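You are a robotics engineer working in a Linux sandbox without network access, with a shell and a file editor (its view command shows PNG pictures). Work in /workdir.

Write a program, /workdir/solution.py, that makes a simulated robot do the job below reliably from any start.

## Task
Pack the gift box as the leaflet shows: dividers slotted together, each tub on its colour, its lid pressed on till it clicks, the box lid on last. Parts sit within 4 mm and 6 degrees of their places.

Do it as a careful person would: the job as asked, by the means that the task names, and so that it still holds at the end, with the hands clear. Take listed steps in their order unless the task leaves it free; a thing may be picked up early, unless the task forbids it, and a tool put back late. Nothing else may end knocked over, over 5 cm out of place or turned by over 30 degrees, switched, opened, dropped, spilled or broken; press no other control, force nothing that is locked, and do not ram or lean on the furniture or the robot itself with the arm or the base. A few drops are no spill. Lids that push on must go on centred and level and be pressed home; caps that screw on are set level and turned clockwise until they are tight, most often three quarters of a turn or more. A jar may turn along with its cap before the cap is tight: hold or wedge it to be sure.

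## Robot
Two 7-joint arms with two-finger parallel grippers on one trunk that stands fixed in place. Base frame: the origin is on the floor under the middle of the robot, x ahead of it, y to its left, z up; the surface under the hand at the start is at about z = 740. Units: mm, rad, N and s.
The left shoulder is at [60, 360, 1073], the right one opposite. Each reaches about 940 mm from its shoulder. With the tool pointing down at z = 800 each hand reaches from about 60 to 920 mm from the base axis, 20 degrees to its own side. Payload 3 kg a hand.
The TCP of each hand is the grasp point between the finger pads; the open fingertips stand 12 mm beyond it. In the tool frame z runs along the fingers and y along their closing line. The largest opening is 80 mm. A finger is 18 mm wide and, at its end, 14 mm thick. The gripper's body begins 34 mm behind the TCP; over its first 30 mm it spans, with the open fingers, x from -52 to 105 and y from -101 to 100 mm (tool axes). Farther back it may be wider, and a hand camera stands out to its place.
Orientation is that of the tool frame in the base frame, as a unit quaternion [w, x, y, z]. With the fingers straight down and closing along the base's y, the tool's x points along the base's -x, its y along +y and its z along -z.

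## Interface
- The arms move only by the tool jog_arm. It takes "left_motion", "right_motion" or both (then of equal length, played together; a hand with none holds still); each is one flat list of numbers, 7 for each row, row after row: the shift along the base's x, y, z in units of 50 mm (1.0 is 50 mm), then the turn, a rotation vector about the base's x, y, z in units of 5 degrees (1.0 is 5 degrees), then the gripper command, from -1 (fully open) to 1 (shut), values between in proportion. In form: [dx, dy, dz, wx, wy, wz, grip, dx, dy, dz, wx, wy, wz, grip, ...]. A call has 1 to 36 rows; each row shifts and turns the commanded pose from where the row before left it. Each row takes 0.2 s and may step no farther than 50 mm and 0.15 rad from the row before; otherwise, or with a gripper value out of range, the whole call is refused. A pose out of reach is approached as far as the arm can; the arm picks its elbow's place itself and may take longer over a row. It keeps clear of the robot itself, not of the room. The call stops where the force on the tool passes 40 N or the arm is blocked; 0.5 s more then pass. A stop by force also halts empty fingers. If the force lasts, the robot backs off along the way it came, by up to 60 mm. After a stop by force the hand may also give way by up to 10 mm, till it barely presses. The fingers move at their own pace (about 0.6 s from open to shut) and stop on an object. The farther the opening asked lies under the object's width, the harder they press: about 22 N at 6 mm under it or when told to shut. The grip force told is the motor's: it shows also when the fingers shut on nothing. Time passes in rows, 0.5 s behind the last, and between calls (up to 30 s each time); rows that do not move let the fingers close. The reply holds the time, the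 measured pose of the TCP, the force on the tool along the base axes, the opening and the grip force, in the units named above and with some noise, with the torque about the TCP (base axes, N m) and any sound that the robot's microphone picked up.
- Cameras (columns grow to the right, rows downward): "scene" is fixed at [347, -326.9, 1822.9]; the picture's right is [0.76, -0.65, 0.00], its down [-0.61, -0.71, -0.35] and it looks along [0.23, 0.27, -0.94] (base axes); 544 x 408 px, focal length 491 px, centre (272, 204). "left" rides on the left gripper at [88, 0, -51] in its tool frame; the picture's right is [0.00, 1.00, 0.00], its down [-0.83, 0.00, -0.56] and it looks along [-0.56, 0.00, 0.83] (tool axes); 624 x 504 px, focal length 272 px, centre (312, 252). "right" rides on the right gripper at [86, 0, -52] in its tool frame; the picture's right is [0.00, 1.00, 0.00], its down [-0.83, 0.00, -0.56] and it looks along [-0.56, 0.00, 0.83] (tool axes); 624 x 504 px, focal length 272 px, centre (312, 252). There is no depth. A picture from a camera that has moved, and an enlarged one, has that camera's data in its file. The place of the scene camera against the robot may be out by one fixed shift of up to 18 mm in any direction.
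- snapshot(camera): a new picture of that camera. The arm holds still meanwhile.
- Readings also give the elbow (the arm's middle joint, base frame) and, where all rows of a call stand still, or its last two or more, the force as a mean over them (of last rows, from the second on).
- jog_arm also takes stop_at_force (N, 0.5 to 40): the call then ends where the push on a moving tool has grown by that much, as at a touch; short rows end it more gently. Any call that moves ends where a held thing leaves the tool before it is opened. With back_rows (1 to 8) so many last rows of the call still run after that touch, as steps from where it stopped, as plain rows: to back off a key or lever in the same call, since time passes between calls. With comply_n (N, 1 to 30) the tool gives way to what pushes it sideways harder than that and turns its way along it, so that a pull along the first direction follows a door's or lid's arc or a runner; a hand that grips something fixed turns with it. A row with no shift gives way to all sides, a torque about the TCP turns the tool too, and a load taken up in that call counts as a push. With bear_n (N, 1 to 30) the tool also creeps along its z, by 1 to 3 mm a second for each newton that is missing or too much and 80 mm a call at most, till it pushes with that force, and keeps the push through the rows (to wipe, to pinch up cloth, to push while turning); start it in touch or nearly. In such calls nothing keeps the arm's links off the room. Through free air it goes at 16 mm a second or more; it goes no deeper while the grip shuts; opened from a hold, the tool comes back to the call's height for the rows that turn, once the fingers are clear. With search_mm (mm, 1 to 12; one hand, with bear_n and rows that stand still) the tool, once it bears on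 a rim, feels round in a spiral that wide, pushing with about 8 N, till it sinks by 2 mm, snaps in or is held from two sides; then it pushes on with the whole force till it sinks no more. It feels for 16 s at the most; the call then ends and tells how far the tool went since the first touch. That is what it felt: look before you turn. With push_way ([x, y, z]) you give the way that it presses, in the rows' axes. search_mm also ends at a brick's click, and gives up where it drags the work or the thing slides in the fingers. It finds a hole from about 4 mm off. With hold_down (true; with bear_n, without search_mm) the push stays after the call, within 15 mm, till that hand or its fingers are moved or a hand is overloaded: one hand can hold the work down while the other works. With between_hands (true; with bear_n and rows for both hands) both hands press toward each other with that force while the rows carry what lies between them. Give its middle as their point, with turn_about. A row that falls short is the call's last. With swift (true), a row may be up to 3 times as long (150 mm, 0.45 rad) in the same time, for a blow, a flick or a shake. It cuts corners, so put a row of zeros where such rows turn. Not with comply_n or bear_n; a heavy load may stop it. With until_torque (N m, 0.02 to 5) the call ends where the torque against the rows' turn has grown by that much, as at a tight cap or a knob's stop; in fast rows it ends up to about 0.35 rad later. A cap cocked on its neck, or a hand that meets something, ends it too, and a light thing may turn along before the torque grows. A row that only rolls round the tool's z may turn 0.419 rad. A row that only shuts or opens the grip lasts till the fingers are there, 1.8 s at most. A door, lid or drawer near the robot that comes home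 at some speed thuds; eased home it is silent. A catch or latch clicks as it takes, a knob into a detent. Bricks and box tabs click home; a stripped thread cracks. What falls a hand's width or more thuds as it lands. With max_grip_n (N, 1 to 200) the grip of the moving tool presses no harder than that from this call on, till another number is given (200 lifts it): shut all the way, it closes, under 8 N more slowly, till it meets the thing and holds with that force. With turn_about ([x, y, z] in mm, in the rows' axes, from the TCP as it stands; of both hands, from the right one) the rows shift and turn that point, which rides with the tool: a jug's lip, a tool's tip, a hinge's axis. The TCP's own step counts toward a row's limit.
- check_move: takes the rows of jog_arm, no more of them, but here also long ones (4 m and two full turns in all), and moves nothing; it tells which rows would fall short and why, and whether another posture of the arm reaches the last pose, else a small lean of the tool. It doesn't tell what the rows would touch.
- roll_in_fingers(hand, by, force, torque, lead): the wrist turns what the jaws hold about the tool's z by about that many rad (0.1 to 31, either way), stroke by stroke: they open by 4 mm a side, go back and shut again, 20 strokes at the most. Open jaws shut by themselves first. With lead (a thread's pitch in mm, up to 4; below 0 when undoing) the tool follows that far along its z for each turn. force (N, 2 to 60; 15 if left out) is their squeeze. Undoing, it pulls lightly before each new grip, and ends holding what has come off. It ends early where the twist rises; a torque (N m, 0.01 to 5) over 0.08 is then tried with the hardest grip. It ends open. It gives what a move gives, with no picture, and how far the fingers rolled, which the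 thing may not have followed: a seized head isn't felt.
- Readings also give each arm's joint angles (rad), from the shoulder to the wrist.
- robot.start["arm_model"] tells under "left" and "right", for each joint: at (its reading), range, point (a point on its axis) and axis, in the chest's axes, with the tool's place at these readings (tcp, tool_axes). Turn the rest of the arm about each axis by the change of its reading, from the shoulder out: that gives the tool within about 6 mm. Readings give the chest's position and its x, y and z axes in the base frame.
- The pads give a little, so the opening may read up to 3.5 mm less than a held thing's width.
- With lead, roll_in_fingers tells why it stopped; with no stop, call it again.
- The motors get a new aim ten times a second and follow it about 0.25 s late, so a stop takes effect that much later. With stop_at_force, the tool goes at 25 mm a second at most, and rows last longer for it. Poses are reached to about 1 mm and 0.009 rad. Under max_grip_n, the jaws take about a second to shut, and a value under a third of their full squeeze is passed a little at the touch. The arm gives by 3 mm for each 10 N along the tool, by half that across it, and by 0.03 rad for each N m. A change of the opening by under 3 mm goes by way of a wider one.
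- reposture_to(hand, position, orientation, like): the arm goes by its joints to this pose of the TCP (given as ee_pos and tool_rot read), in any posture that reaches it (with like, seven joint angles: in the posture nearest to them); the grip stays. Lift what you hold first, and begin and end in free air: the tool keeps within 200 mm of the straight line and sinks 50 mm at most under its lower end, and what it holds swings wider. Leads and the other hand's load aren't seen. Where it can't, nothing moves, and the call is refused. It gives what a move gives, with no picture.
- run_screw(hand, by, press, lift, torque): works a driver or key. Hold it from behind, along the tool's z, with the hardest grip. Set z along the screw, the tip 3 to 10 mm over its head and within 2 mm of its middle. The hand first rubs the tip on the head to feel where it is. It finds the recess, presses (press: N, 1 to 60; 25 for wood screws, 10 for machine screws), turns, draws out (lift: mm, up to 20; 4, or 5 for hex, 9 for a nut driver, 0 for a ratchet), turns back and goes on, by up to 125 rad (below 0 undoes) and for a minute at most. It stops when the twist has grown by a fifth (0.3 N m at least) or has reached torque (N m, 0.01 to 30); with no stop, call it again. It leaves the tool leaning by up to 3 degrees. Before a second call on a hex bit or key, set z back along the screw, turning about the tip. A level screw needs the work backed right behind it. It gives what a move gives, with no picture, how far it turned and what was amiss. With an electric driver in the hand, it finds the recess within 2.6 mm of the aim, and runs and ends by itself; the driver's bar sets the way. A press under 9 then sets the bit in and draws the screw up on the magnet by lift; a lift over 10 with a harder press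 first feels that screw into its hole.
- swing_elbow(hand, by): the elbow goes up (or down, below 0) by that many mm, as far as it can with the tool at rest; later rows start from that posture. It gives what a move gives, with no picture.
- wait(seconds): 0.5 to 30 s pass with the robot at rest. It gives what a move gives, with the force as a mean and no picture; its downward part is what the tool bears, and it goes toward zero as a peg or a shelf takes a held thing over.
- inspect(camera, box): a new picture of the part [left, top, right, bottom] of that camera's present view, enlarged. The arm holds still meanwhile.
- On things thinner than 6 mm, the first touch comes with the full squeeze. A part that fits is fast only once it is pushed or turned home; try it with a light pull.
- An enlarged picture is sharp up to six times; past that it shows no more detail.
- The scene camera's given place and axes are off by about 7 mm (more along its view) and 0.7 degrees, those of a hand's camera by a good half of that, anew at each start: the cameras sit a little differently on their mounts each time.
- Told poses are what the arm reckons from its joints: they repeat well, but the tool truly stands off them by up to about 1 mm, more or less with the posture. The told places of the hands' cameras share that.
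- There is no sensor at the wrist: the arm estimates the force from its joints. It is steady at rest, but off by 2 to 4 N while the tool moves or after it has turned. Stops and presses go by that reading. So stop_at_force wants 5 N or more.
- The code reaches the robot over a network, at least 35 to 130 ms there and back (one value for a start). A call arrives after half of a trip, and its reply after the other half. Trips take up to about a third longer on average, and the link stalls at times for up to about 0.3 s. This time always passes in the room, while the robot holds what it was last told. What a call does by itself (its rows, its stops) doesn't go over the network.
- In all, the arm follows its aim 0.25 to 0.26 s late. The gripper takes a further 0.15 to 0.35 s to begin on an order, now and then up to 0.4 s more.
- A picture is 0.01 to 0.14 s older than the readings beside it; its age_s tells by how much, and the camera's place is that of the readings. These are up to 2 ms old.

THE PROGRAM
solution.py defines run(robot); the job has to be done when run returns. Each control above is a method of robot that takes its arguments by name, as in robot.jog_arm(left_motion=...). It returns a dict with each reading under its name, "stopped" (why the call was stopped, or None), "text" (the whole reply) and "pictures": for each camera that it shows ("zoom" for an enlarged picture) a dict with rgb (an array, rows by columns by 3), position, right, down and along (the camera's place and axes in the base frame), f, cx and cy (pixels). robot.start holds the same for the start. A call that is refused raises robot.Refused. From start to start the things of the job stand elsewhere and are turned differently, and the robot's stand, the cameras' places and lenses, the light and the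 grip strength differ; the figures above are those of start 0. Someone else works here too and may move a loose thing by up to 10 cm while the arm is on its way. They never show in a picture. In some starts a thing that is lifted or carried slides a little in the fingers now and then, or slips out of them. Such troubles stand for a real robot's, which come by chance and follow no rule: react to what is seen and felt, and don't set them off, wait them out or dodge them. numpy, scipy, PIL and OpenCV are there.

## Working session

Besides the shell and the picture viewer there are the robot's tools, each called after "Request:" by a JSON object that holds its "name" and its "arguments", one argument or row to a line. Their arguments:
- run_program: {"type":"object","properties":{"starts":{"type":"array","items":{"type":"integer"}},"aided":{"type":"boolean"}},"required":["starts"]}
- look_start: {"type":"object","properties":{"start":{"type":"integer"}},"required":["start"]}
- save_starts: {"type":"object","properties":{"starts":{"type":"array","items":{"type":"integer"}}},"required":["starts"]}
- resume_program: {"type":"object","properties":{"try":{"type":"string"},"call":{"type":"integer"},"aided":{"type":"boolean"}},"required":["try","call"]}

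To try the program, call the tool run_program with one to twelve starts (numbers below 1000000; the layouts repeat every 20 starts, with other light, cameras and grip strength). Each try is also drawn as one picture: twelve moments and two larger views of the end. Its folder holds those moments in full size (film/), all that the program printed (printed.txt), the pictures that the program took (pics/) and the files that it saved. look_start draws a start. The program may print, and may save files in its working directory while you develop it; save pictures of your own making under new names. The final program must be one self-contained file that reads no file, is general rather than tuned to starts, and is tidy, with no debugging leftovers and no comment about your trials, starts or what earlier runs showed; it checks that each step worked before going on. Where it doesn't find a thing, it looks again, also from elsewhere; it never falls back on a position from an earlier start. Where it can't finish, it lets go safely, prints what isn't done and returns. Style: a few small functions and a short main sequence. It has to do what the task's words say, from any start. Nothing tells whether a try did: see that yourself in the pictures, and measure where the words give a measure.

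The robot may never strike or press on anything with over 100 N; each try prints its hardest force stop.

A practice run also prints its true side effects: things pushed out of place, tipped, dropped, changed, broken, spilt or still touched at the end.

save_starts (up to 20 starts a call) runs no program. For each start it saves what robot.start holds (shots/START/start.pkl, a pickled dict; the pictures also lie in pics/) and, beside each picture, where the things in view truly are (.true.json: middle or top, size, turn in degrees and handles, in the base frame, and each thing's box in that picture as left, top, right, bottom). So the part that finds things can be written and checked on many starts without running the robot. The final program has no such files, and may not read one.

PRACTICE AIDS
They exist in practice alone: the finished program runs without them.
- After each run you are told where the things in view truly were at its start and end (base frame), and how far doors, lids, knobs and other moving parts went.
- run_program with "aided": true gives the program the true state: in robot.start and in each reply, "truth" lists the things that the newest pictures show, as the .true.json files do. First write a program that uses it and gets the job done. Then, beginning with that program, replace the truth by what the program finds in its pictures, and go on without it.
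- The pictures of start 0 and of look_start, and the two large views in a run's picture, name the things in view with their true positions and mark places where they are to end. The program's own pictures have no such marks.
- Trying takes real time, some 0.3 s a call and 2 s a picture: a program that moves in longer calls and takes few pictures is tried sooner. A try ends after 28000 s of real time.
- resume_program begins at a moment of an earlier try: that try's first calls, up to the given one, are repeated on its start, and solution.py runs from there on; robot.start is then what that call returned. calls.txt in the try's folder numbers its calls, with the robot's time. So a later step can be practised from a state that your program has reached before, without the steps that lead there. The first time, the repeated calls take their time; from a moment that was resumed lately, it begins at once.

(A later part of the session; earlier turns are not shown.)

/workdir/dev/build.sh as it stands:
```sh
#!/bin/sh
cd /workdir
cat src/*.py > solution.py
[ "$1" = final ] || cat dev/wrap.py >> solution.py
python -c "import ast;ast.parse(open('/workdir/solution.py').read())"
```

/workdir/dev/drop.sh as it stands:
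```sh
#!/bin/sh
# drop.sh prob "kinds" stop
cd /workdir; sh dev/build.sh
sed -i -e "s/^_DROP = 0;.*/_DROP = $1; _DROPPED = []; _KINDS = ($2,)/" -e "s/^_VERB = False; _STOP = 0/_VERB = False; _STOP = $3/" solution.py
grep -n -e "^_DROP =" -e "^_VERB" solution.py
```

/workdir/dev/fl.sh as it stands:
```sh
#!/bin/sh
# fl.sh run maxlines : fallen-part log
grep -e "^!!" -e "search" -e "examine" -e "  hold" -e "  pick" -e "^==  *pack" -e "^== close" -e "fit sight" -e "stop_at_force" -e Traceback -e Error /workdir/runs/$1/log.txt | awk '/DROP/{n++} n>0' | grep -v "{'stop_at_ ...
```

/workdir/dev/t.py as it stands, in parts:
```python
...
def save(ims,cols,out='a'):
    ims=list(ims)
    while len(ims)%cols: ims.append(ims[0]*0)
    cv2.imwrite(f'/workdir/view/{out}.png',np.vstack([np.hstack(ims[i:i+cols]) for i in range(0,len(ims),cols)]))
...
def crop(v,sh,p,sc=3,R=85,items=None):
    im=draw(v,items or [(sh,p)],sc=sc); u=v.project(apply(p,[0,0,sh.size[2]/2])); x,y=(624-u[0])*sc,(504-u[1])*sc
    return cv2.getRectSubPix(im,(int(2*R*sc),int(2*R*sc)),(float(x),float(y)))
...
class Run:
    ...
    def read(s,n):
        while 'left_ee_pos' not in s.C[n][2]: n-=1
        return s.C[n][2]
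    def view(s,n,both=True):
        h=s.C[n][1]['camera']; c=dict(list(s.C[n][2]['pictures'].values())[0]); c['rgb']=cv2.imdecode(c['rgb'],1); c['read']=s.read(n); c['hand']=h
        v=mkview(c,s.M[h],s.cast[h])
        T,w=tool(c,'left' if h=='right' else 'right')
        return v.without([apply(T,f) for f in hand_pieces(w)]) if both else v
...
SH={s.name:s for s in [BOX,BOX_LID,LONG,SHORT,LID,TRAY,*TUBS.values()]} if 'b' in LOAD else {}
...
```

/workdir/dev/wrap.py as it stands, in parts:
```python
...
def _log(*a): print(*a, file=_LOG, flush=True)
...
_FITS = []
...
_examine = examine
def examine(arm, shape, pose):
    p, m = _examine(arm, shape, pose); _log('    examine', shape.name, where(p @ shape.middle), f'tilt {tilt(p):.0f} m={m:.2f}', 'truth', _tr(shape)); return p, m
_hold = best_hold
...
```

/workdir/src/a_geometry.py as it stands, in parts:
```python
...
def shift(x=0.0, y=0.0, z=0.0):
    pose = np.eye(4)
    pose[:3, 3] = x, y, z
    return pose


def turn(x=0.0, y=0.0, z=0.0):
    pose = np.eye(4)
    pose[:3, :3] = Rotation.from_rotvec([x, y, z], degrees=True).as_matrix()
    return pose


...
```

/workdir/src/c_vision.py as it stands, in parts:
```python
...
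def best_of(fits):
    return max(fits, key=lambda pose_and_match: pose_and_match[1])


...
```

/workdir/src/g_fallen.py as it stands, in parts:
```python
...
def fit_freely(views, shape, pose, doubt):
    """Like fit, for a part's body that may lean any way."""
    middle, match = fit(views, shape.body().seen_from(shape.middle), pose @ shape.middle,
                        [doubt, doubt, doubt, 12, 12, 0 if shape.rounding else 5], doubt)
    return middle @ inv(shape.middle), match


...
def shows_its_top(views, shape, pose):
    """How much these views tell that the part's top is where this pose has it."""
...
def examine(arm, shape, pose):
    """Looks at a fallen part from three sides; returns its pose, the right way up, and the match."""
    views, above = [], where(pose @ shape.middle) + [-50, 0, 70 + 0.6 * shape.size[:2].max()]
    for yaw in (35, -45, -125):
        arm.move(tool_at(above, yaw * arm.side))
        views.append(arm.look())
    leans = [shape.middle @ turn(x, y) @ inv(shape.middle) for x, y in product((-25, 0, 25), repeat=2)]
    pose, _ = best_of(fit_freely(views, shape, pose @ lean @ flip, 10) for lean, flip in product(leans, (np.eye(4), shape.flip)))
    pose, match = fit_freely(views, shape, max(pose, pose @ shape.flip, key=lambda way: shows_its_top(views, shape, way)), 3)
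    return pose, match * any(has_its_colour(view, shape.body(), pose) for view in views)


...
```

Request:
{"name": "run_program", "arguments": {
  "starts": [0,1,2,4],
  "aided": true
}}

```text
start 0: the program ran to its end; ended at 887 s after 416 calls; force stops 0; side effects: none; picture: runs/026_start0/film.png
truly, at the start (base frame, mm): gift box middle [578.0, -20.0, 755.0], turned -90.0 degrees; long divider middle [714.0, 265.0, 761.0], turned -84.0 degrees; short divider middle [680.0, 262.0, 761.0], turned -84.0 degrees; short divider middle [646.0, 259.0, 761.0], turned -84.0 degrees; cashew tub middle [466.0, 260.0, 765.0], turned -85.0 degrees; almond tub middle [437.0, -82.0, 761.0], turned 24.0 degrees; pistachio tub middle [539.0, 343.0, 765.0], turned -45.0 degrees; raisin tub middle [541.0, 172.0, 765.0], turned -76.0 degrees; date tub middle [454.0, 338.0, 765.0], turned -99.0 degrees; walnut tub middle [433.0, 25.0, 761.0], turned 58.0 degrees; gift box lid middle [728.0, -320.0, 767.0], turned -100.0 degrees; tub lid middle [553.0, -203.0, 750.0], turned 68.0 degrees; tub lid middle [557.0, -289.0, 750.0], turned 95.0 degrees; tub lid middle [563.0, -365.0, 750.0], turned 95.0 degrees; tub lid middle [477.0, -295.0, 750.0], turned 95.0 degrees; tub lid middle [483.0, -371.0, 750.0], turned 95.0 degrees
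truly, at the end (base frame, mm): gift box middle [581.0, -23.0, 755.0], turned -90.0 degrees; long divider middle [580.0, -24.0, 757.0], turned -90.0 degrees; short divider middle [581.0, -58.0, 757.0], turned 0.0 degrees; short divider middle [580.0, 11.0, 757.0], turned 0.0 degrees; cashew tub middle [615.0, 47.0, 765.0], turned -80.0 degrees; almond tub middle [615.0, -23.0, 765.0], turned -179.0 degrees; pistachio tub middle [614.0, -91.0, 765.0], turned 119.0 degrees; raisin tub middle [548.0, 44.0, 765.0], turned -124.0 degrees; date tub middle [547.0, -22.0, 765.0], turned -100.0 degrees; walnut tub middle [548.0, -90.0, 765.0], turned 14.0 degrees; gift box lid middle [728.0, -320.0, 767.0], turned -100.0 degrees; tub lid middle [553.0, -203.0, 750.0], turned 68.0 degrees; tub lid middle [557.0, -289.0, 750.0], turned 95.0 degrees; tub lid middle [563.0, -365.0, 750.0], turned 95.0 degrees; tub lid middle [456.0, -209.0, 750.0], turned -99.0 degrees; tub lid middle [477.0, -295.0, 750.0], turned 95.0 degrees
Setback: test drop
Setback: test drop
Setback: test drop
Setback: test drop
Setback: test drop
Setback: test drop
Not done: lid on the pistachio tub, lid on the walnut tub, lid on the almond tub, lid on the date tub, lid on the cashew tub, lid on the raisin tub, box lid

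start 1: the program ran to its end; ended at 806 s after 402 calls; force stops 0; side effects: none; picture: runs/026_start1/film.png
truly, at the start (base frame, mm): gift box middle [557.0, -15.0, 755.0], turned -84.0 degrees; long divider middle [713.0, 262.0, 761.0], turned -89.0 degrees; short divider middle [679.0, 261.0, 761.0], turned -89.0 degrees; short divider middle [645.0, 261.0, 761.0], turned -89.0 degrees; cashew tub middle [473.0, 250.0, 765.0], turned -90.0 degrees; almond tub middle [422.0, 5.0, 761.0], turned -49.0 degrees; pistachio tub middle [553.0, 326.0, 765.0], turned -50.0 degrees; raisin tub middle [500.0, 165.0, 765.0], turned 176.0 degrees; date tub middle [553.0, 250.0, 765.0], turned -10.0 degrees; walnut tub middle [451.0, 401.0, 761.0], turned -73.0 degrees; gift box lid middle [705.0, -320.0, 767.0], turned -90.0 degrees; tub lid middle [552.0, -213.0, 750.0], turned 90.0 degrees; tub lid middle [552.0, -289.0, 750.0], turned 90.0 degrees; tub lid middle [552.0, -365.0, 750.0], turned 90.0 degrees; tub lid middle [472.0, -214.0, 750.0], turned 90.0 degrees; tub lid middle [472.0, -290.0, 750.0], turned 90.0 degrees
truly, at the end (base frame, mm): gift box middle [555.0, -18.0, 755.0], turned -84.0 degrees; long divider middle [554.0, -19.0, 757.0], turned -84.0 degrees; short divider middle [558.0, -52.0, 757.0], turned 6.0 degrees; short divider middle [552.0, 15.0, 757.0], turned 6.0 degrees; cashew tub middle [580.0, 53.0, 765.0], turned -85.0 degrees; almond tub middle [588.0, -16.0, 765.0], turned -102.0 degrees; pistachio tub middle [596.0, -81.0, 765.0], turned 11.0 degrees; raisin tub middle [514.0, 46.0, 765.0], turned -99.0 degrees; date tub middle [521.0, -21.0, 765.0], turned 26.0 degrees; walnut tub middle [528.0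, -87.0, 765.0], turned -66.0 degrees; gift box lid middle [705.0, -320.0, 767.0], turned -90.0 degrees; tub lid middle [552.0, -213.0, 750.0], turned 90.0 degrees; tub lid middle [552.0, -289.0, 750.0], turned 90.0 degrees; tub lid middle [552.0, -365.0, 750.0], turned 90.0 degrees; tub lid middle [472.0, -214.0, 750.0], turned 90.0 degrees; tub lid middle [472.0, -290.0, 750.0], turned 90.0 degrees
Setback: test drop
Setback: test drop
Setback: test drop
Setback: test drop
Setback: test drop
Setback: test drop
Not done: lid on the pistachio tub, lid on the walnut tub, lid on the almond tub, lid on the date tub, lid on the cashew tub, lid on the raisin tub, box lid

start 2: the program ran to its end; ended at 760 s after 383 calls; force stops 0; side effects: none; picture: runs/026_start2/film.png
truly, at the start (base frame, mm): gift box middle [618.0, -12.0, 755.0], turned -91.0 degrees; long divider middle [767.0, 250.0, 761.0], turned -90.0 degrees; short divider middle [733.0, 250.0, 761.0], turned -90.0 degrees; short divider middle [699.0, 250.0, 761.0], turned -90.0 degrees; cashew tub middle [491.0, -42.0, 761.0], turned 114.0 degrees; almond tub middle [538.0, 457.0, 761.0], turned 131.0 degrees; pistachio tub middle [544.0, 158.0, 765.0], turned 11.0 degrees; raisin tub middle [509.0, 239.0, 765.0], turned -163.0 degrees; date tub middle [500.0, 82.0, 761.0], turned -86.0 degrees; walnut tub middle [561.0, 334.0, 765.0], turned -24.0 degrees; gift box lid middle [772.0, -325.0, 767.0], turned -101.0 degrees; tub lid middle [599.0, -214.0, 750.0], turned 91.0 degrees; tub lid middle [600.0, -290.0, 750.0], turned 91.0 degrees; tub lid middle [601.0, -366.0, 750.0], turned 91.0 degrees; tub lid middle [519.0, -216.0, 750.0], turned 91.0 degrees; tub lid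 middle [520.0, -292.0, 750.0], turned 91.0 degrees
truly, at the end (base frame, mm): gift box middle [618.0, -13.0, 755.0], turned -91.0 degrees; long divider middle [618.0, -13.0, 757.0], turned -91.0 degrees; short divider middle [618.0, -48.0, 757.0], turned -1.0 degrees; short divider middle [619.0, 21.0, 757.0], turned -1.0 degrees; cashew tub middle [653.0, 54.0, 765.0], turned -90.0 degrees; almond tub middle [651.0, -14.0, 765.0], turned 130.0 degrees; pistachio tub middle [650.0, -82.0, 765.0], turned 9.0 degrees; raisin tub middle [585.0, 55.0, 765.0], turned -165.0 degrees; date tub middle [585.0, -12.0, 765.0], turned -159.0 degrees; walnut tub middle [583.0, -80.0, 765.0], turned 33.0 degrees; gift box lid middle [772.0, -325.0, 767.0], turned -101.0 degrees; tub lid middle [599.0, -214.0, 750.0], turned 91.0 degrees; tub lid middle [600.0, -290.0, 750.0], turned 91.0 degrees; tub lid middle [601.0, -366.0, 750.0], turned 91.0 degrees; tub lid middle [519.0, -216.0, 750.0], turned 91.0 degrees; tub lid middle [520.0, -292.0, 750.0], turned 91.0 degrees
Setback: test drop
Setback: test drop
Setback: test drop
Setback: test drop
Setback: test drop
Setback: test drop
Not done: lid on the pistachio tub, lid on the walnut tub, lid on the almond tub, lid on the date tub, lid on the cashew tub, lid on the raisin tub, box lid

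start 4: the program ran to its end; ended at 1305 s after 600 calls; force stops 0; side effects: none; picture: runs/026_start4/film.png
truly, at the start (base frame, mm): gift box middle [528.0, -70.0, 755.0], turned -90.0 degrees; long divider middle [658.0, 208.0, 761.0], turned -86.0 degrees; short divider middle [624.0, 205.0, 761.0], turned -86.0 degrees; short divider middle [591.0, 203.0, 761.0], turned -86.0 degrees; cashew tub middle [398.0, -106.0, 761.0], turned -153.0 degrees; almond tub middle [336.0, -9.0, 761.0], turned -35.0 degrees; pistachio tub middle [466.0, 363.0, 761.0], turned 27.0 degrees; raisin tub middle [495.0, 223.0, 765.0], turned -4.0 degrees; date tub middle [509.0, 120.0, 765.0], turned 141.0 degrees; walnut tub middle [424.0, 107.0, 765.0], turned -125.0 degrees; gift box lid middle [650.0, -346.0, 767.0], turned -86.0 degrees; tub lid middle [503.0, -264.0, 750.0], turned 90.0 degrees; tub lid middle [503.0, -340.0, 750.0], turned 90.0 degrees; tub lid middle [493.0, -415.0, 750.0], turned 12.0 degrees; tub lid middle [423.0, -264.0, 750.0], turned 90.0 degrees; tub lid middle [423.0, -340.0, 750.0], turned 90.0 degrees
truly, at the end (base frame, mm): gift box middle [529.0, -70.0, 755.0], turned -90.0 degrees; long divider middle [529.0, -70.0, 757.0], turned -90.0 degrees; short divider middle [529.0, -36.0, 757.0], turned 0.0 degrees; short divider middle [528.0, -105.0, 757.0], turned 0.0 degrees; cashew tub middle [558.0, 2.0, 775.0], turned 74.0 degrees; almond tub middle [563.0, -71.0, 765.0], turned -51.0 degrees; pistachio tub middle [561.0, -139.0, 765.0], turned 27.0 degrees; raisin tub middle [496.0, -3.0, 765.0], turned -5.0 degrees; date tub middle [492.0, -73.0, 765.0], turned 140.0 degrees; walnut tub middle [494.0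, -139.0, 765.0], turned -170.0 degrees; gift box lid middle [650.0, -346.0, 767.0], turned -86.0 degrees; tub lid middle [503.0, -264.0, 750.0], turned 90.0 degrees; tub lid middle [503.0, -340.0, 750.0], turned 90.0 degrees; tub lid middle [493.0, -415.0, 750.0], turned 12.0 degrees; tub lid middle [423.0, -264.0, 750.0], turned 90.0 degrees; tub lid middle [423.0, -340.0, 750.0], turned 90.0 degrees
Setback: test drop
Setback: the fingers missed the pistachio tub
Setback: test drop
Setback: test drop
Setback: test drop
Setback: test drop
Setback: the cashew tub is not seen in its place
Setback: the cashew tub is not seen in its place
Setback: the cashew tub is not seen in its place
Setback: the cashew tub is not seen in its place
Setback: the cashew tub is not seen in its place
Setback: the cashew tub is not seen in its place
Setback: the cashew tub is not seen in its place
Setback: the cashew tub is not seen in its place
Setback: no cashew tub is to be seen
Setback: no cashew tub is to be seen
Setback: no cashew tub is to be seen
Setback: test drop
Setback: the fingers met something beside the cashew tub
Setback: the fingers met something beside the cashew tub
Setback: the fingers met something beside the cashew tub
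Setback: no cashew tub is to be seen
Not done: tub, lid on the pistachio tub, lid on the walnut tub, lid on the almond tub, lid on the date tub, lid on the cashew tub, lid on the raisin tub, box lid
```

```bash
cd /workdir; for s in 0 1 2; do grep -e DROP -e "  hold" runs/026_start$s/log.txt | sed -e 's/  */ /g' -e 's/\.0//g' | paste - - ; done; sh dev/fl.sh 026_start4 100 | grep -v -e "fit sight" -e "STOP$" | awk 'NR<8 || NR>26'
```

```text
!! DROP pistachio tub 15 29 [([595, 124, 766], 90)]	 hold other 120 lean 1 yaw -0 room 9
!! DROP walnut tub 4 12 [([480, -25, 761], 0)]	 hold usual lean 1 yaw -0 room 8.7
!! DROP almond tub 6 13 [([554, -35, 770], 90)]	 hold other 120 lean 1 yaw 0 room -3.8
!! DROP date tub 16 25 [([523, 68, 791], 0)]	 hold usual lean 1 yaw -44 room 9
!! DROP cashew tub 5 18 [([499, 214, 765], 0)]	 hold usual lean 1 yaw -45 room 9
!! DROP raisin tub 6 9 [([545, 34, 770], 90)]	 hold other 120 lean 1 yaw 1 room -3.5
!! DROP pistachio tub 14 15 [([596, -79, 765], 0)]	 hold usual lean 1 yaw -94 room 2.7
!! DROP walnut tub 3 17 [([463, 324, 765], 0)]	 hold usual lean 2 yaw -45 room 9
!! DROP almond tub 5 12 [([526, -31, 770], 90)]	 hold other 120 lean 1 yaw 11 room -5.5
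!! DROP date tub 1 10 [([549, 219, 765], 0)]	 hold usual lean 2 yaw -75 room 6.6
!! DROP cashew tub 2 16 [([487, 229, 765], 0)]	 hold usual lean 2 yaw -45 room 9
!! DROP raisin tub 4 5 [([512, 46, 765], 0)]	 hold usual lean 1 yaw -119 room 3.3
!! DROP pistachio tub 13 18 [([634, -50, 791], 0)]	 hold usual lean 2 yaw -45 room 9
!! DROP walnut tub 15 27 [([586, 52, 765], 0)]	 hold usual lean 2 yaw -110 room 1
!! DROP almond tub 16 32 [([603, 200, 765], 0)]	 hold usual lean 2 yaw -45 room 9
!! DROP date tub 0 17 [([508, 19, 761], 0)]	 hold usual lean 1 yaw 25 room 6.9
!! DROP cashew tub 6 13 [([587, 55, 770], 90)]	 hold other 120 lean 0 yaw -1 room 2.7
!! DROP raisin tub 3 14 [([526, 201, 765], 0)]	 hold usual lean 1 yaw -44 room 9
!! DROP pistachio tub 0 18 [([467.0, 361.0, 761.0], 0)]
 search pistachio tub [467 358 764 6] [467 364 754 96] [467 364 778 1] [467 348 777 8] truth [([467.0, 361.0, 761.0], 0)] 6s
 examine pistachio tub [467.2 360.4 760.6] tilt 0 m=0.69 truth [([467.0, 361.0, 761.0], 0)]
 hold usual lean 0 yaw -45 room 9.0
 pick pistachio tub [467.2 360.3 739.7] yaw -45 lean 0.0
 search pistachio tub [556 387 762 8] [546 378 786 18] [550 379 768 82] [555 394 770 91] truth [([556.0, 389.0, 761.0], 0)] 5s
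 examine pistachio tub [556.4 388.4 760.5] tilt 1 m=0.68 truth [([556.0, 389.0, 761.0], 0)]
 search date tub [509 116 766 0] [509 115 779 9] [505 125 786 15] [489 -68 783 6] truth [([509.0, 116.0, 765.0], 0)] 6s
 examine date tub [509.4 116.2 764.6] tilt 2 m=0.74 truth [([509.0, 116.0, 765.0], 0)]
 hold usual lean 2 yaw -45 room 9.0
 pick date tub [509.1 115.7 743.7] yaw -45 lean 0.0
== pack_tub call 324
 pick cashew tub [398.2 -106.2 739.9] yaw -45 lean 0.0
!! DROP cashew tub 4 14 [([401.0, -77.0, 766.0], 90)]
 search cashew tub [400 -77 766 92] [486 -133 781 8] [491 -129 768 89] [558 2 751 17] truth [([401.0, -77.0, 766.0], 90)] 7s
 examine cashew tub [401.1 -76.3 766.9] tilt 91 m=0.63 truth [([401.0, -77.0, 766.0], 90)]
 hold other 120 lean 1 yaw -91 room 9.0
 pick cashew tub [380.2 -75.9 767.3] yaw 23 lean 90.0
!! SETBACK the cashew tub is not seen in its place
!! SETBACK the cashew tub is not seen in its place
!! SETBACK the cashew tub is not seen in its place
!! SETBACK the cashew tub is not seen in its place
!! SETBACK the cashew tub is not seen in its place
!! SETBACK the cashew tub is not seen in its place
!! SETBACK the cashew tub is not seen in its place
!! SETBACK the cashew tub is not seen in its place
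== pack_tub call 441
 pick raisin tub [494.9 223.3 743.8] yaw -45 lean 0.0
== pack_tub call 462
!! SETBACK no cashew tub is to be seen
!! SETBACK no cashew tub is to be seen
!! SETBACK no cashew tub is to be seen
 search cashew tub [559 -4 769 8] [362 146 782 100] [485 -133 782 10] [491 -138 759 11] truth [([560.0, -5.0, 765.0], 180)] 6s
 examine cashew tub [560.1 -5.1 763.6] tilt 178 m=0.62 truth [([560.0, -5.0, 765.0], 180)]
 hold other 180 lean 2 yaw -125 room -0.3
 pick cashew tub [560.6 -4.4 784.5] yaw 165 lean 180.0
!! DROP cashew tub 10 24 [([558.0, 2.0, 775.0], 34)]
 search cashew tub [557 1 776 32] [555 5 785 94] [488 -134 773 7] [550 16 794 86] truth [([558.0, 2.0, 775.0], 34)] 8s
 examine cashew tub [557.9 1.2 774.8] tilt 35 m=0.60 truth [([558.0, 2.0, 775.0], 34)]
 hold usual lean 35 yaw -121 room -1.7
 pick cashew tub [558.4 13.2 757.8] yaw -121 lean 0.0
!! SETBACK the fingers met something beside the cashew tub
 search cashew tub [556 -1 776 25] [553 3 786 5] [550 15 793 88] [488 -135 773 4] truth [([558.0, 2.0, 775.0], 34)] 7s
 examine cashew tub [557.9 1.2 774.8] tilt 35 m=0.64 truth [([558.0, 2.0, 775.0], 34)]
 hold usual lean 35 yaw -122 room -1.6
 pick cashew tub [558.3 13.1 757.6] yaw -122 lean 0.0
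!! SETBACK the fingers met something beside the cashew tub
 search cashew tub [557 -0 777 29] [553 4 788 4] [361 266 778 100] [492 -130 767 91] truth [([558.0, 2.0, 775.0], 34)] 8s
 examine cashew tub [558.2 1.2 774.7] tilt 35 m=0.68 truth [([558.0, 2.0, 775.0], 34)]
 hold usual lean 35 yaw -128 room -1.5
 pick cashew tub [558.9 13.3 757.7] yaw -128 lean 0.0
!! SETBACK the fingers met something beside the cashew tub
!! SETBACK no cashew tub is to be seen
```

```bash
cd /workdir; python - <<'E'
s=open('dev/wrap.py').read()
s=s.replace("p, m = _examine(arm, shape, pose); _log(","p, m = _examine(arm, shape, pose); _FITS.append(dict(who='exam', shape=shape.name, pose=pose, p=p, m=m, n=_STATE['pic'])); _log(")
open('dev/wrap.py','w').write(s)
E
cat > dev/t30.py <<'E'
LOAD='abcdefgh'; exec(open('/workdir/dev/t.py').read())
import os
ims=[]
for d in sorted(glob.glob('/workdir/runs/02[46]_*')):
    name=os.path.basename(d); R=Run(name); last=[]
    for l in R.log.split('\n'):
        if 'snapshot' in l: last.append(int(re.findall(r'#(\d+)',l)[0]))
        if l.startswith('    examine'):
            nm=re.findall(r'examine (.*?) \[',l)[0]; sh=SH[nm]; c=np.array(re.findall(r'\[(.*?)\]',l)[0].split(),float); tl=float(re.findall(r'tilt (\d+)',l)[0])
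            if tl<45: continue
            vs=[R.view(n) for n in last[-3:]]
            p,m=best_of(fit_freely(vs,sh,shift(*c)@turn(z=a)@turn(x=tl)@inv(sh.middle),4) for a in range(0,360,30))
            q,mq=fit_freely(vs,sh,p@sh.flip,3); p,m=fit_freely(vs,sh,p,3)
            print(name,last[-1],nm,tl,'axis',p[:3,2],f'body {m:.2f} {mq:.2f} top {shows_its_top(vs,sh,p):.2f} {shows_its_top(vs,sh,q):.2f}')
            if name.startswith('026') : ims+= [crop(v,sh,p,2,55) for v in vs]
save(ims,6)
E
python dev/t30.py
```

```text
024_start0 120 pistachio tub 91.0 axis [ 0.   -1.   -0.01] body 0.58 0.50 top 0.00 0.02
024_start0 180 pistachio tub 91.0 axis [ 0.02 -1.   -0.02] body 0.60 0.55 top 0.00 -0.12
024_start0 230 pistachio tub 91.0 axis [ 0.02 -1.   -0.01] body 0.63 0.53 top 0.00 -0.26
024_start0 280 pistachio tub 91.0 axis [ 0.02 -1.   -0.02] body 0.60 0.46 top 0.00 -0.23
024_start0 330 pistachio tub 91.0 axis [ 0.02 -1.   -0.01] body 0.59 0.52 top 0.00 -0.08
024_start1 168 walnut tub 91.0 axis [-0.08  1.   -0.03] body 0.71 0.61 top 0.19 0.00
024_start1 236 walnut tub 91.0 axis [-0.08  1.   -0.02] body 0.63 0.57 top 0.11 0.00
024_start1 293 walnut tub 91.0 axis [-0.07  1.   -0.02] body 0.62 0.57 top 0.08 0.00
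024_start1 343 walnut tub 91.0 axis [-0.06  1.   -0.02] body 0.60 0.53 top 0.21 0.00
024_start1 394 walnut tub 91.0 axis [-0.09  1.   -0.03] body 0.62 0.57 top 0.21 0.00
024_start2 120 pistachio tub 90.0 axis [ 0.03 -1.    0.  ] body 0.70 0.55 top 0.00 -0.34
024_start2 177 pistachio tub 90.0 axis [ 0.03 -1.    0.  ] body 0.68 0.54 top 0.00 -0.28
024_start2 235 pistachio tub 92.0 axis [ 0.03 -1.    0.  ] body 0.69 0.53 top 0.00 -0.26
024_start2 297 pistachio tub 91.0 axis [ 0.04 -1.   -0.01] body 0.66 0.56 top 0.00 -0.36
024_start2 347 pistachio tub 90.0 axis [-0.05 -1.   -0.  ] body 0.71 0.58 top 0.00 -0.28
024_start2 389 pistachio tub 90.0 axis [-0.08 -1.    0.  ] body 0.64 0.45 top 0.00 -0.05
024_start2 418 pistachio tub 90.0 axis [-0.15 -0.99 -0.  ] body 0.62 0.53 top 0.09 -0.08
024_start2 448 pistachio tub 91.0 axis [-0.14 -0.99 -0.02] body 0.62 0.50 top 0.00 -0.10
026_start0 120 pistachio tub 91.0 axis [ 0.    1.   -0.01] body 0.74 0.65 top 0.22 0.00
026_start0 228 almond tub 91.0 axis [-0.01  1.   -0.02] body 0.70 0.62 top 0.33 0.00
026_start0 386 raisin tub 91.0 axis [ 0.02 -1.   -0.02] body 0.60 0.48 top 0.00 -0.44
026_start1 231 almond tub 91.0 axis [ 0.21 -0.98 -0.03] body 0.81 0.59 top 0.00 -0.30
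026_start2 303 cashew tub 90.0 axis [ 0.02  1.   -0.01] body 0.68 0.54 top 0.25 0.00
026_start4 197 walnut tub 52.0 axis [-0.01 -0.79  0.62] body 0.59 0.48 top 0.35 0.00
026_start4 355 cashew tub 91.0 axis [-1.    0.01  0.04] body 0.75 0.62 top -0.11 0.00
026_start4 498 cashew tub 178.0 axis [-0.02 -0.03 -1.  ] body 0.61 0.40 top 0.00 -1.16
```

View /workdir/view/a.png

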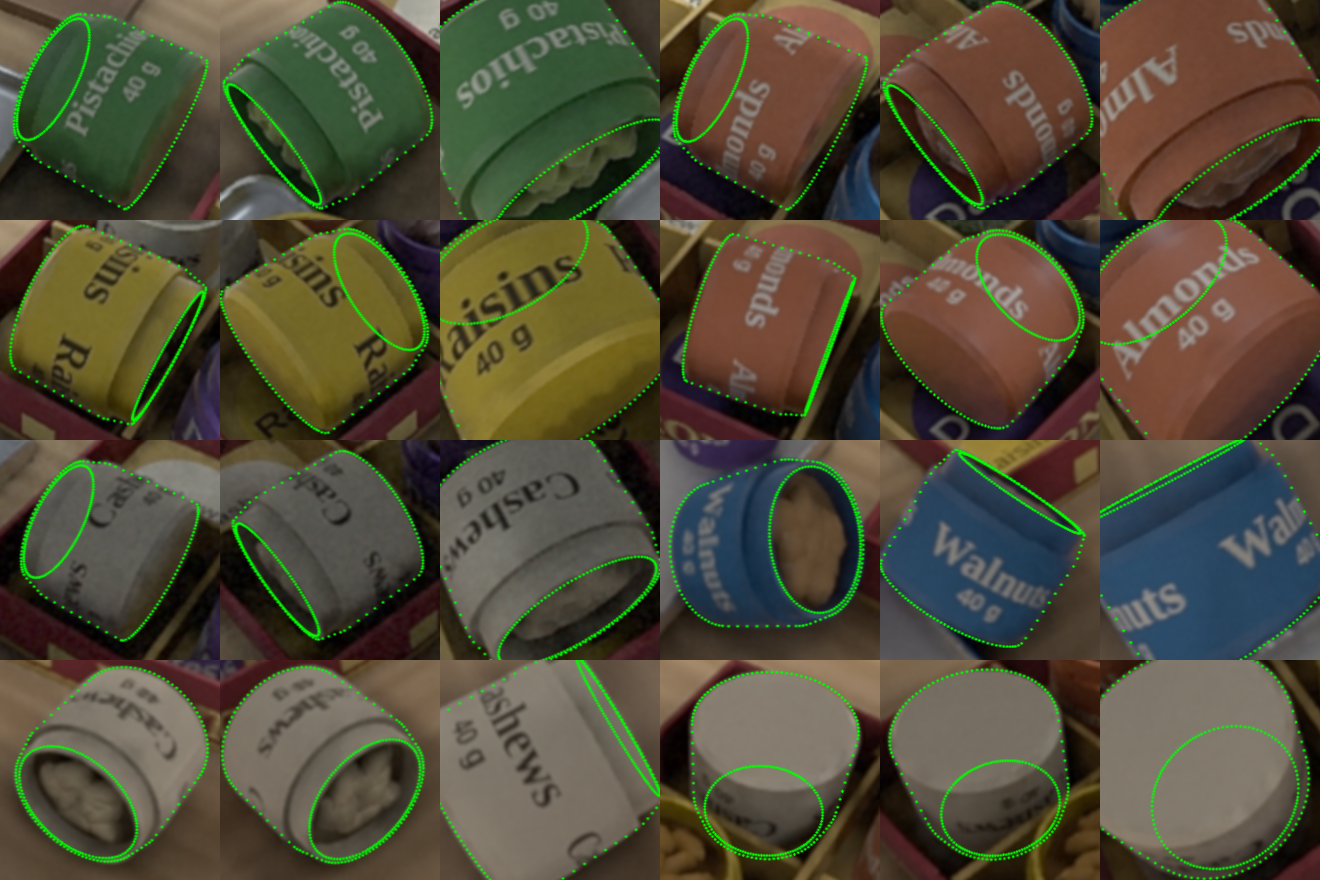

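```bash
cd /workdir; python - <<'E'
s=open('src/g_fallen.py').read()
old=s[s.index("    pose, match = fit_freely(views, shape, max(pose, pose @ shape.flip"):s.index("    return pose, match * any(has_its_colour")]
s=s.replace(old,'''    both_ways = [fit_freely(views, shape, way, 3) for way in (pose, pose @ shape.flip)]
    pose, match = max(both_ways, key=lambda way: way[1] + 0.3 * shows_its_top(views, shape, way[0]))
''')
open('src/g_fallen.py','w').write(s)
E
sed -n 40,62p src/g_fallen.py; sh dev/drop.sh 1 "'tub lid'" 15
```

```text
    found, taken = [], [apply(pose @ shape.middle, (0, 0, 0)) for kind, pose in others if kind is shape]
    for pose, _ in sorted(fits, key=lambda pair: -pair[1]):
        middle = where(pose @ shape.middle)
        if all(norm(middle - other) > 10 for other in taken) and any(has_its_colour(view, shape.body(), pose) for view in views):
            found.append(pose)
            taken.append(middle)
    return found


def shows_its_top(views, shape, pose):
    """How much these views tell that the part's top is where this pose has it."""
    if shape.slots:
        lines = np.array([apply(pose, block(x + np.arange(-5, 6), (0,), (z,))) for x, z in shape.slots])
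        return np.mean([np.ptp(np.log(view.read(view.project(lines))[0] + 10), axis=1) for view in views])
    cameras = [apply(inv(pose @ shape.middle @ shape.middle), where(view.camera)) for view in views]
    return sum(fit([view], shape.face(), pose, [0.5, 0.5, 0.5, 1, 1, 0], 2)[1] - 0.45
               for view, camera in zip(views, cameras) if camera[2] > 0.25 * norm(camera))


def examine(arm, shape, pose):
    """Looks at a fallen part from three sides; returns its pose, the right way up, and the match."""
    views, above = [], where(pose @ shape.middle) + [-50, 0, 70 + 0.6 * shape.size[:2].max()]
    for yaw in (35, -45, -125):
1150:_VERB = False; _STOP = 15
1224:_DROP = 1; _DROPPED = []; _KINDS = ('tub lid',)
```

Request:
{"name": "run_program", "arguments": {
  "starts": [5,6,7,8],
  "aided": true
}}

```text
start 5: the program ran to its end; ended at 1056 s after 563 calls; force stops 0; side effects: none; picture: runs/027_start5/film.png
truly, at the start (base frame, mm): gift box middle [628.0, -20.0, 755.0], turned -90.0 degrees; long divider middle [759.0, 267.0, 761.0], turned -86.0 degrees; short divider middle [725.0, 264.0, 761.0], turned -86.0 degrees; short divider middle [691.0, 262.0, 761.0], turned -86.0 degrees; cashew tub middle [523.0, 250.0, 765.0], turned -90.0 degrees; almond tub middle [507.0, 330.0, 765.0], turned 137.0 degrees; pistachio tub middle [610.0, 402.0, 761.0], turned 165.0 degrees; raisin tub middle [490.0, 71.0, 761.0], turned 104.0 degrees; date tub middle [603.0, 250.0, 765.0], turned -10.0 degrees; walnut tub middle [493.0, 417.0, 761.0], turned -168.0 degrees; gift box lid middle [750.0, -303.0, 767.0], turned -89.0 degrees; tub lid middle [603.0, -214.0, 750.0], turned 90.0 degrees; tub lid middle [603.0, -290.0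, 750.0], turned 90.0 degrees; tub lid middle [603.0, -366.0, 750.0], turned 90.0 degrees; tub lid middle [523.0, -214.0, 750.0], turned 90.0 degrees; tub lid middle [523.0, -290.0, 750.0], turned 90.0 degrees
truly, at the end (base frame, mm): gift box middle [632.0, -13.0, 755.0], turned -90.0 degrees; long divider middle [632.0, -12.0, 757.0], turned -90.0 degrees; short divider middle [632.0, 21.0, 757.0], turned 0.0 degrees; short divider middle [632.0, -46.0, 757.0], turned 0.0 degrees; cashew tub middle [666.0, 56.0, 765.0], turned -91.0 degrees; almond tub middle [665.0, -13.0, 765.0], turned 136.0 degrees; pistachio tub middle [660.0, -73.0, 765.0], turned 168.0 degrees; raisin tub middle [599.0, 56.0, 765.0], turned 104.0 degrees; date tub middle [598.0, -13.0, 765.0], turned -10.0 degrees; walnut tub middle [597.0, -82.0, 765.0], turned -167.0 degrees; gift box lid middle [750.0, -303.0, 767.0], turned -89.0 degrees; tub lid middle [602.0, -212.0, 750.0], turned 90.0 degrees; tub lid middle [672.0, -92.0, 782.0], turned 165.0 degrees; tub lid middle [603.0, -364.0, 750.0], turned 90.0 degrees; tub lid middle [522.0, -212.0, 750.0], turned 90.0 degrees; tub lid middle [612.0, -293.0, 750.0], turned 87.0 degrees
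Setback: the left hand was stopped: stopped in row 6 (left hand): the held thing left the tool; the commanded pose is now the measured one
Setback: test drop
Setback: the tub lid does not go into its place
Setback: the tub lid is not where it was
Setback: the tub lid does not go into its place
Setback: the tub lid does not go into its place
Setback: the tub lid does not go into its place
Setback: the tub lid does not go into its place
Setback: the pistachio tub is not in its place
Not done: lid on the pistachio tub, lid on the walnut tub, lid on the almond tub, lid on the date tub, lid on the cashew tub, lid on the raisin tub, box lid

start 6: the program ran to its end; ended at 1222 s after 628 calls; force stops 0; side effects: none; picture: runs/027_start6/film.png
truly, at the start (base frame, mm): gift box middle [610.0, -107.0, 755.0], turned -91.0 degrees; long divider middle [758.0, 184.0, 761.0], turned -86.0 degrees; short divider middle [724.0, 181.0, 761.0], turned -86.0 degrees; short divider middle [690.0, 178.0, 761.0], turned -86.0 degrees; cashew tub middle [525.0, 318.0, 761.0], turned 134.0 degrees; almond tub middle [479.0, -17.0, 761.0], turned 113.0 degrees; pistachio tub middle [603.0, 226.0, 765.0], turned -50.0 degrees; raisin tub middle [444.0, -139.0, 761.0], turned -56.0 degrees; date tub middle [603.0, 150.0, 765.0], turned -10.0 degrees; walnut tub middle [506.0, 79.0, 765.0], turned 6.0 degrees; gift box lid middle [759.0, -420.0, 767.0], turned -87.0 degrees; tub lid middle [603.0, -314.0, 750.0], turned 90.0 degrees; tub lid middle [603.0, -390.0, 750.0], turned 90.0 degrees; tub lid middle [603.0, -466.0, 750.0], turned 90.0 degrees; tub lid middle [523.0, -314.0, 750.0], turned 90.0 degrees; tub lid middle [523.0, -390.0, 750.0],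 turned 90.0 degrees
truly, at the end (base frame, mm): gift box middle [612.0, -106.0, 755.0], turned -90.0 degrees; long divider middle [612.0, -106.0, 757.0], turned -90.0 degrees; short divider middle [612.0, -72.0, 757.0], turned 0.0 degrees; short divider middle [612.0, -140.0, 757.0], turned 0.0 degrees; cashew tub middle [645.0, -36.0, 765.0], turned 135.0 degrees; almond tub middle [647.0, -107.0, 765.0], turned 113.0 degrees; pistachio tub middle [643.0, -173.0, 765.0], turned -50.0 degrees; raisin tub middle [579.0, -38.0, 765.0], turned -57.0 degrees; date tub middle [578.0, -105.0, 765.0], turned -10.0 degrees; walnut tub middle [577.0, -175.0, 765.0], turned 5.0 degrees; gift box lid middle [759.0, -420.0, 767.0], turned -87.0 degrees; tub lid middle [645.0, -36.0, 784.0], turned 123.0 degrees; tub lid middle [643.0, -173.0, 784.0], turned 127.0 degrees; tub lid middle [578.0, -105.0, 784.0], turned 125.0 degrees; tub lid middle [585.0, 35.0, 757.0], turned -52.0 degrees; tub lid middle [577.0, -175.0, 784.0], turned 138.0 degrees
Setback: test drop
Setback: test drop
Setback: test drop
Setback: test drop
Setback: test drop
Setback: test drop
Setback: the right hand does not reach
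Setback: the right hand does not reach
Setback: no tub lid is to be seen
Setback: the right hand does not reach
Setback: the right hand does not reach
Setback: the right hand does not reach
Setback: no tub lid is to be seen
Not done: lid on the raisin tub, box lid

start 7: the program ran to its end; ended at 1328 s after 674 calls; force stops 1, the hardest at 45 N; side effects: none; picture: runs/027_start7/film.png
truly, at the start (base frame, mm): gift box middle [671.0, -32.0, 755.0], turned -90.0 degrees; long divider middle [821.0, 275.0, 761.0], turned -89.0 degrees; short divider middle [787.0, 275.0, 761.0], turned -89.0 degrees; short divider middle [753.0, 275.0, 761.0], turned -89.0 degrees; cashew tub middle [570.0, 302.0, 765.0], turned 79.0 degrees; almond tub middle [551.0, 64.0, 761.0], turned 8.0 degrees; pistachio tub middle [653.0, 326.0, 765.0], turned -50.0 degrees; raisin tub middle [573.0, 174.0, 765.0], turned -30.0 degrees; date tub middle [664.0, 185.0, 765.0], turned -147.0 degrees; walnut tub middle [664.0, 418.0, 761.0], turned -119.0 degrees; gift box lid middle [836.0, -343.0, 767.0], turned -102.0 degrees; tub lid middle [653.0, -214.0, 750.0], turned 90.0 degrees; tub lid middle [653.0, -290.0, 750.0], turned 90.0 degrees; tub lid middle [653.0, -366.0, 750.0], turned 90.0 degrees; tub lid middle [573.0, -214.0, 750.0], turned 90.0 degrees; tub lid middle [573.0, -290.0, 750.0], turned 90.0 degrees
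truly, at the end (base frame, mm): gift box middle [671.0, -33.0, 755.0], turned -90.0 degrees; long divider middle [671.0, -33.0, 757.0], turned -90.0 degrees; short divider middle [670.0, -67.0, 757.0], turned 0.0 degrees; short divider middle [671.0, 1.0, 757.0], turned 0.0 degrees; cashew tub middle [703.0, 34.0, 765.0], turned 79.0 degrees; almond tub middle [705.0, -31.0, 765.0], turned 7.0 degrees; pistachio tub middle [712.0, -96.0, 765.0], turned -49.0 degrees; raisin tub middle [637.0, 34.0, 765.0], turned -30.0 degrees; date tub middle [637.0, -34.0, 765.0], turned -146.0 degrees; walnut tub middle [639.0, -100.0, 765.0], turned -119.0 degrees; gift box lid middle [836.0, -343.0, 767.0], turned -102.0 degrees; tub lid middle [637.0, -34.0, 784.0], turned 104.0 degrees; tub lid middle [773.0, -91.0, 746.0], turned 105.0 degrees; tub lid middle [712.0, -96.0, 784.0], turned 91.0 degrees; tub lid middle [765.0, 36.0, 760.0], turned 102.0 degrees; tub lid middle [639.0, -100.0, 784.0], turned 21.0 degrees
Setback: test drop
Setback: the tub lid is nowhere to be seen
Setback: the tub lid does not go into its place
Setback: test drop
Setback: the fingers met something beside the tub lid
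Setback: test drop
Setback: test drop
Setback: test drop
Setback: the right hand was stopped: stopped in row 3 (right hand): the force on the tool passed its limit at 45 N (the readings are from after the stop); the commanded pose is now the measured one
Setback: no tub lid is to be seen
Setback: the right hand does not reach
Setback: no tub lid is to be seen
Setback: no tub lid is to be seen
Setback: no tub lid is to be seen
Setback: the right hand does not reach
Not done: lid on the cashew tub, lid on the raisin tub, box lid

start 8: the program ran to its end; ended at 1104 s after 587 calls; force stops 0; side effects: none; picture: runs/027_start8/film.png
truly, at the start (base frame, mm): gift box middle [631.0, -27.0, 755.0], turned -89.0 degrees; long divider middle [767.0, 250.0, 761.0], turned -90.0 degrees; short divider middle [733.0, 250.0, 761.0], turned -90.0 degrees; short divider middle [699.0, 250.0, 761.0], turned -90.0 degrees; cashew tub middle [501.0, 282.0, 765.0], turned 38.0 degrees; almond tub middle [547.0, 168.0, 765.0], turned 26.0 degrees; pistachio tub middle [611.0, 411.0, 761.0], turned -104.0 degrees; raisin tub middle [490.0, 16.0, 761.0], turned 147.0 degrees; date tub middle [607.0, 268.0, 765.0], turned -94.0 degrees; walnut tub middle [507.0, 413.0, 761.0], turned -3.0 degrees; gift box lid middle [793.0, -332.0, 767.0], turned -71.0 degrees; tub lid middle [603.0, -197.0, 750.0], turned -53.0 degrees; tub lid middle [603.0, -290.0, 750.0], turned 90.0 degrees; tub lid middle [603.0, -366.0, 750.0], turned 90.0 degrees; tub lid middle [523.0, -214.0, 750.0], turned 90.0 degrees; tub lid middle [523.0, -290.0, 750.0], turned 90.0 degrees
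truly, at the end (base frame, mm): gift box middle [632.0, -27.0, 755.0], turned -89.0 degrees; long divider middle [633.0, -27.0, 757.0], turned -89.0 degrees; short divider middle [634.0, -61.0, 757.0], turned 1.0 degrees; short divider middle [632.0, 8.0, 757.0], turned 1.0 degrees; cashew tub middle [665.0, 42.0, 765.0], turned 39.0 degrees; almond tub middle [666.0, -26.0, 765.0], turned 28.0 degrees; pistachio tub middle [671.0, -91.0, 765.0], turned -106.0 degrees; raisin tub middle [598.0, 39.0, 765.0], turned 148.0 degrees; date tub middle [594.0, -20.0, 765.0], turned -92.0 degrees; walnut tub middle [605.0, -103.0, 765.0], turned -2.0 degrees; gift box lid middle [793.0, -332.0, 767.0], turned -71.0 degrees; tub lid middle [603.0, -197.0, 750.0], turned -53.0 degrees; tub lid middle [671.0, -91.0, 784.0], turned 100.0 degrees; tub lid middle [605.0, -365.0, 750.0], turned 90.0 degrees; tub lid middle [523.0, -214.0, 750.0], turned 90.0 degrees; tub lid middle [605.0, -71.0, 782.0], turned 103.0 degrees
Setback: test drop
Setback: test drop
Setback: the tub lid is not seen in the hand
Setback: the tub lid does not go into its place
Setback: the tub lid does not go into its place
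Setback: the tub lid does not go into its place
Setback: the tub lid does not go into its place
Setback: the tub lid does not go into its place
Setback: the walnut tub is not in its place
Not done: lid on the walnut tub, lid on the almond tub, lid on the date tub, lid on the cashew tub, lid on the raisin tub, box lid
```

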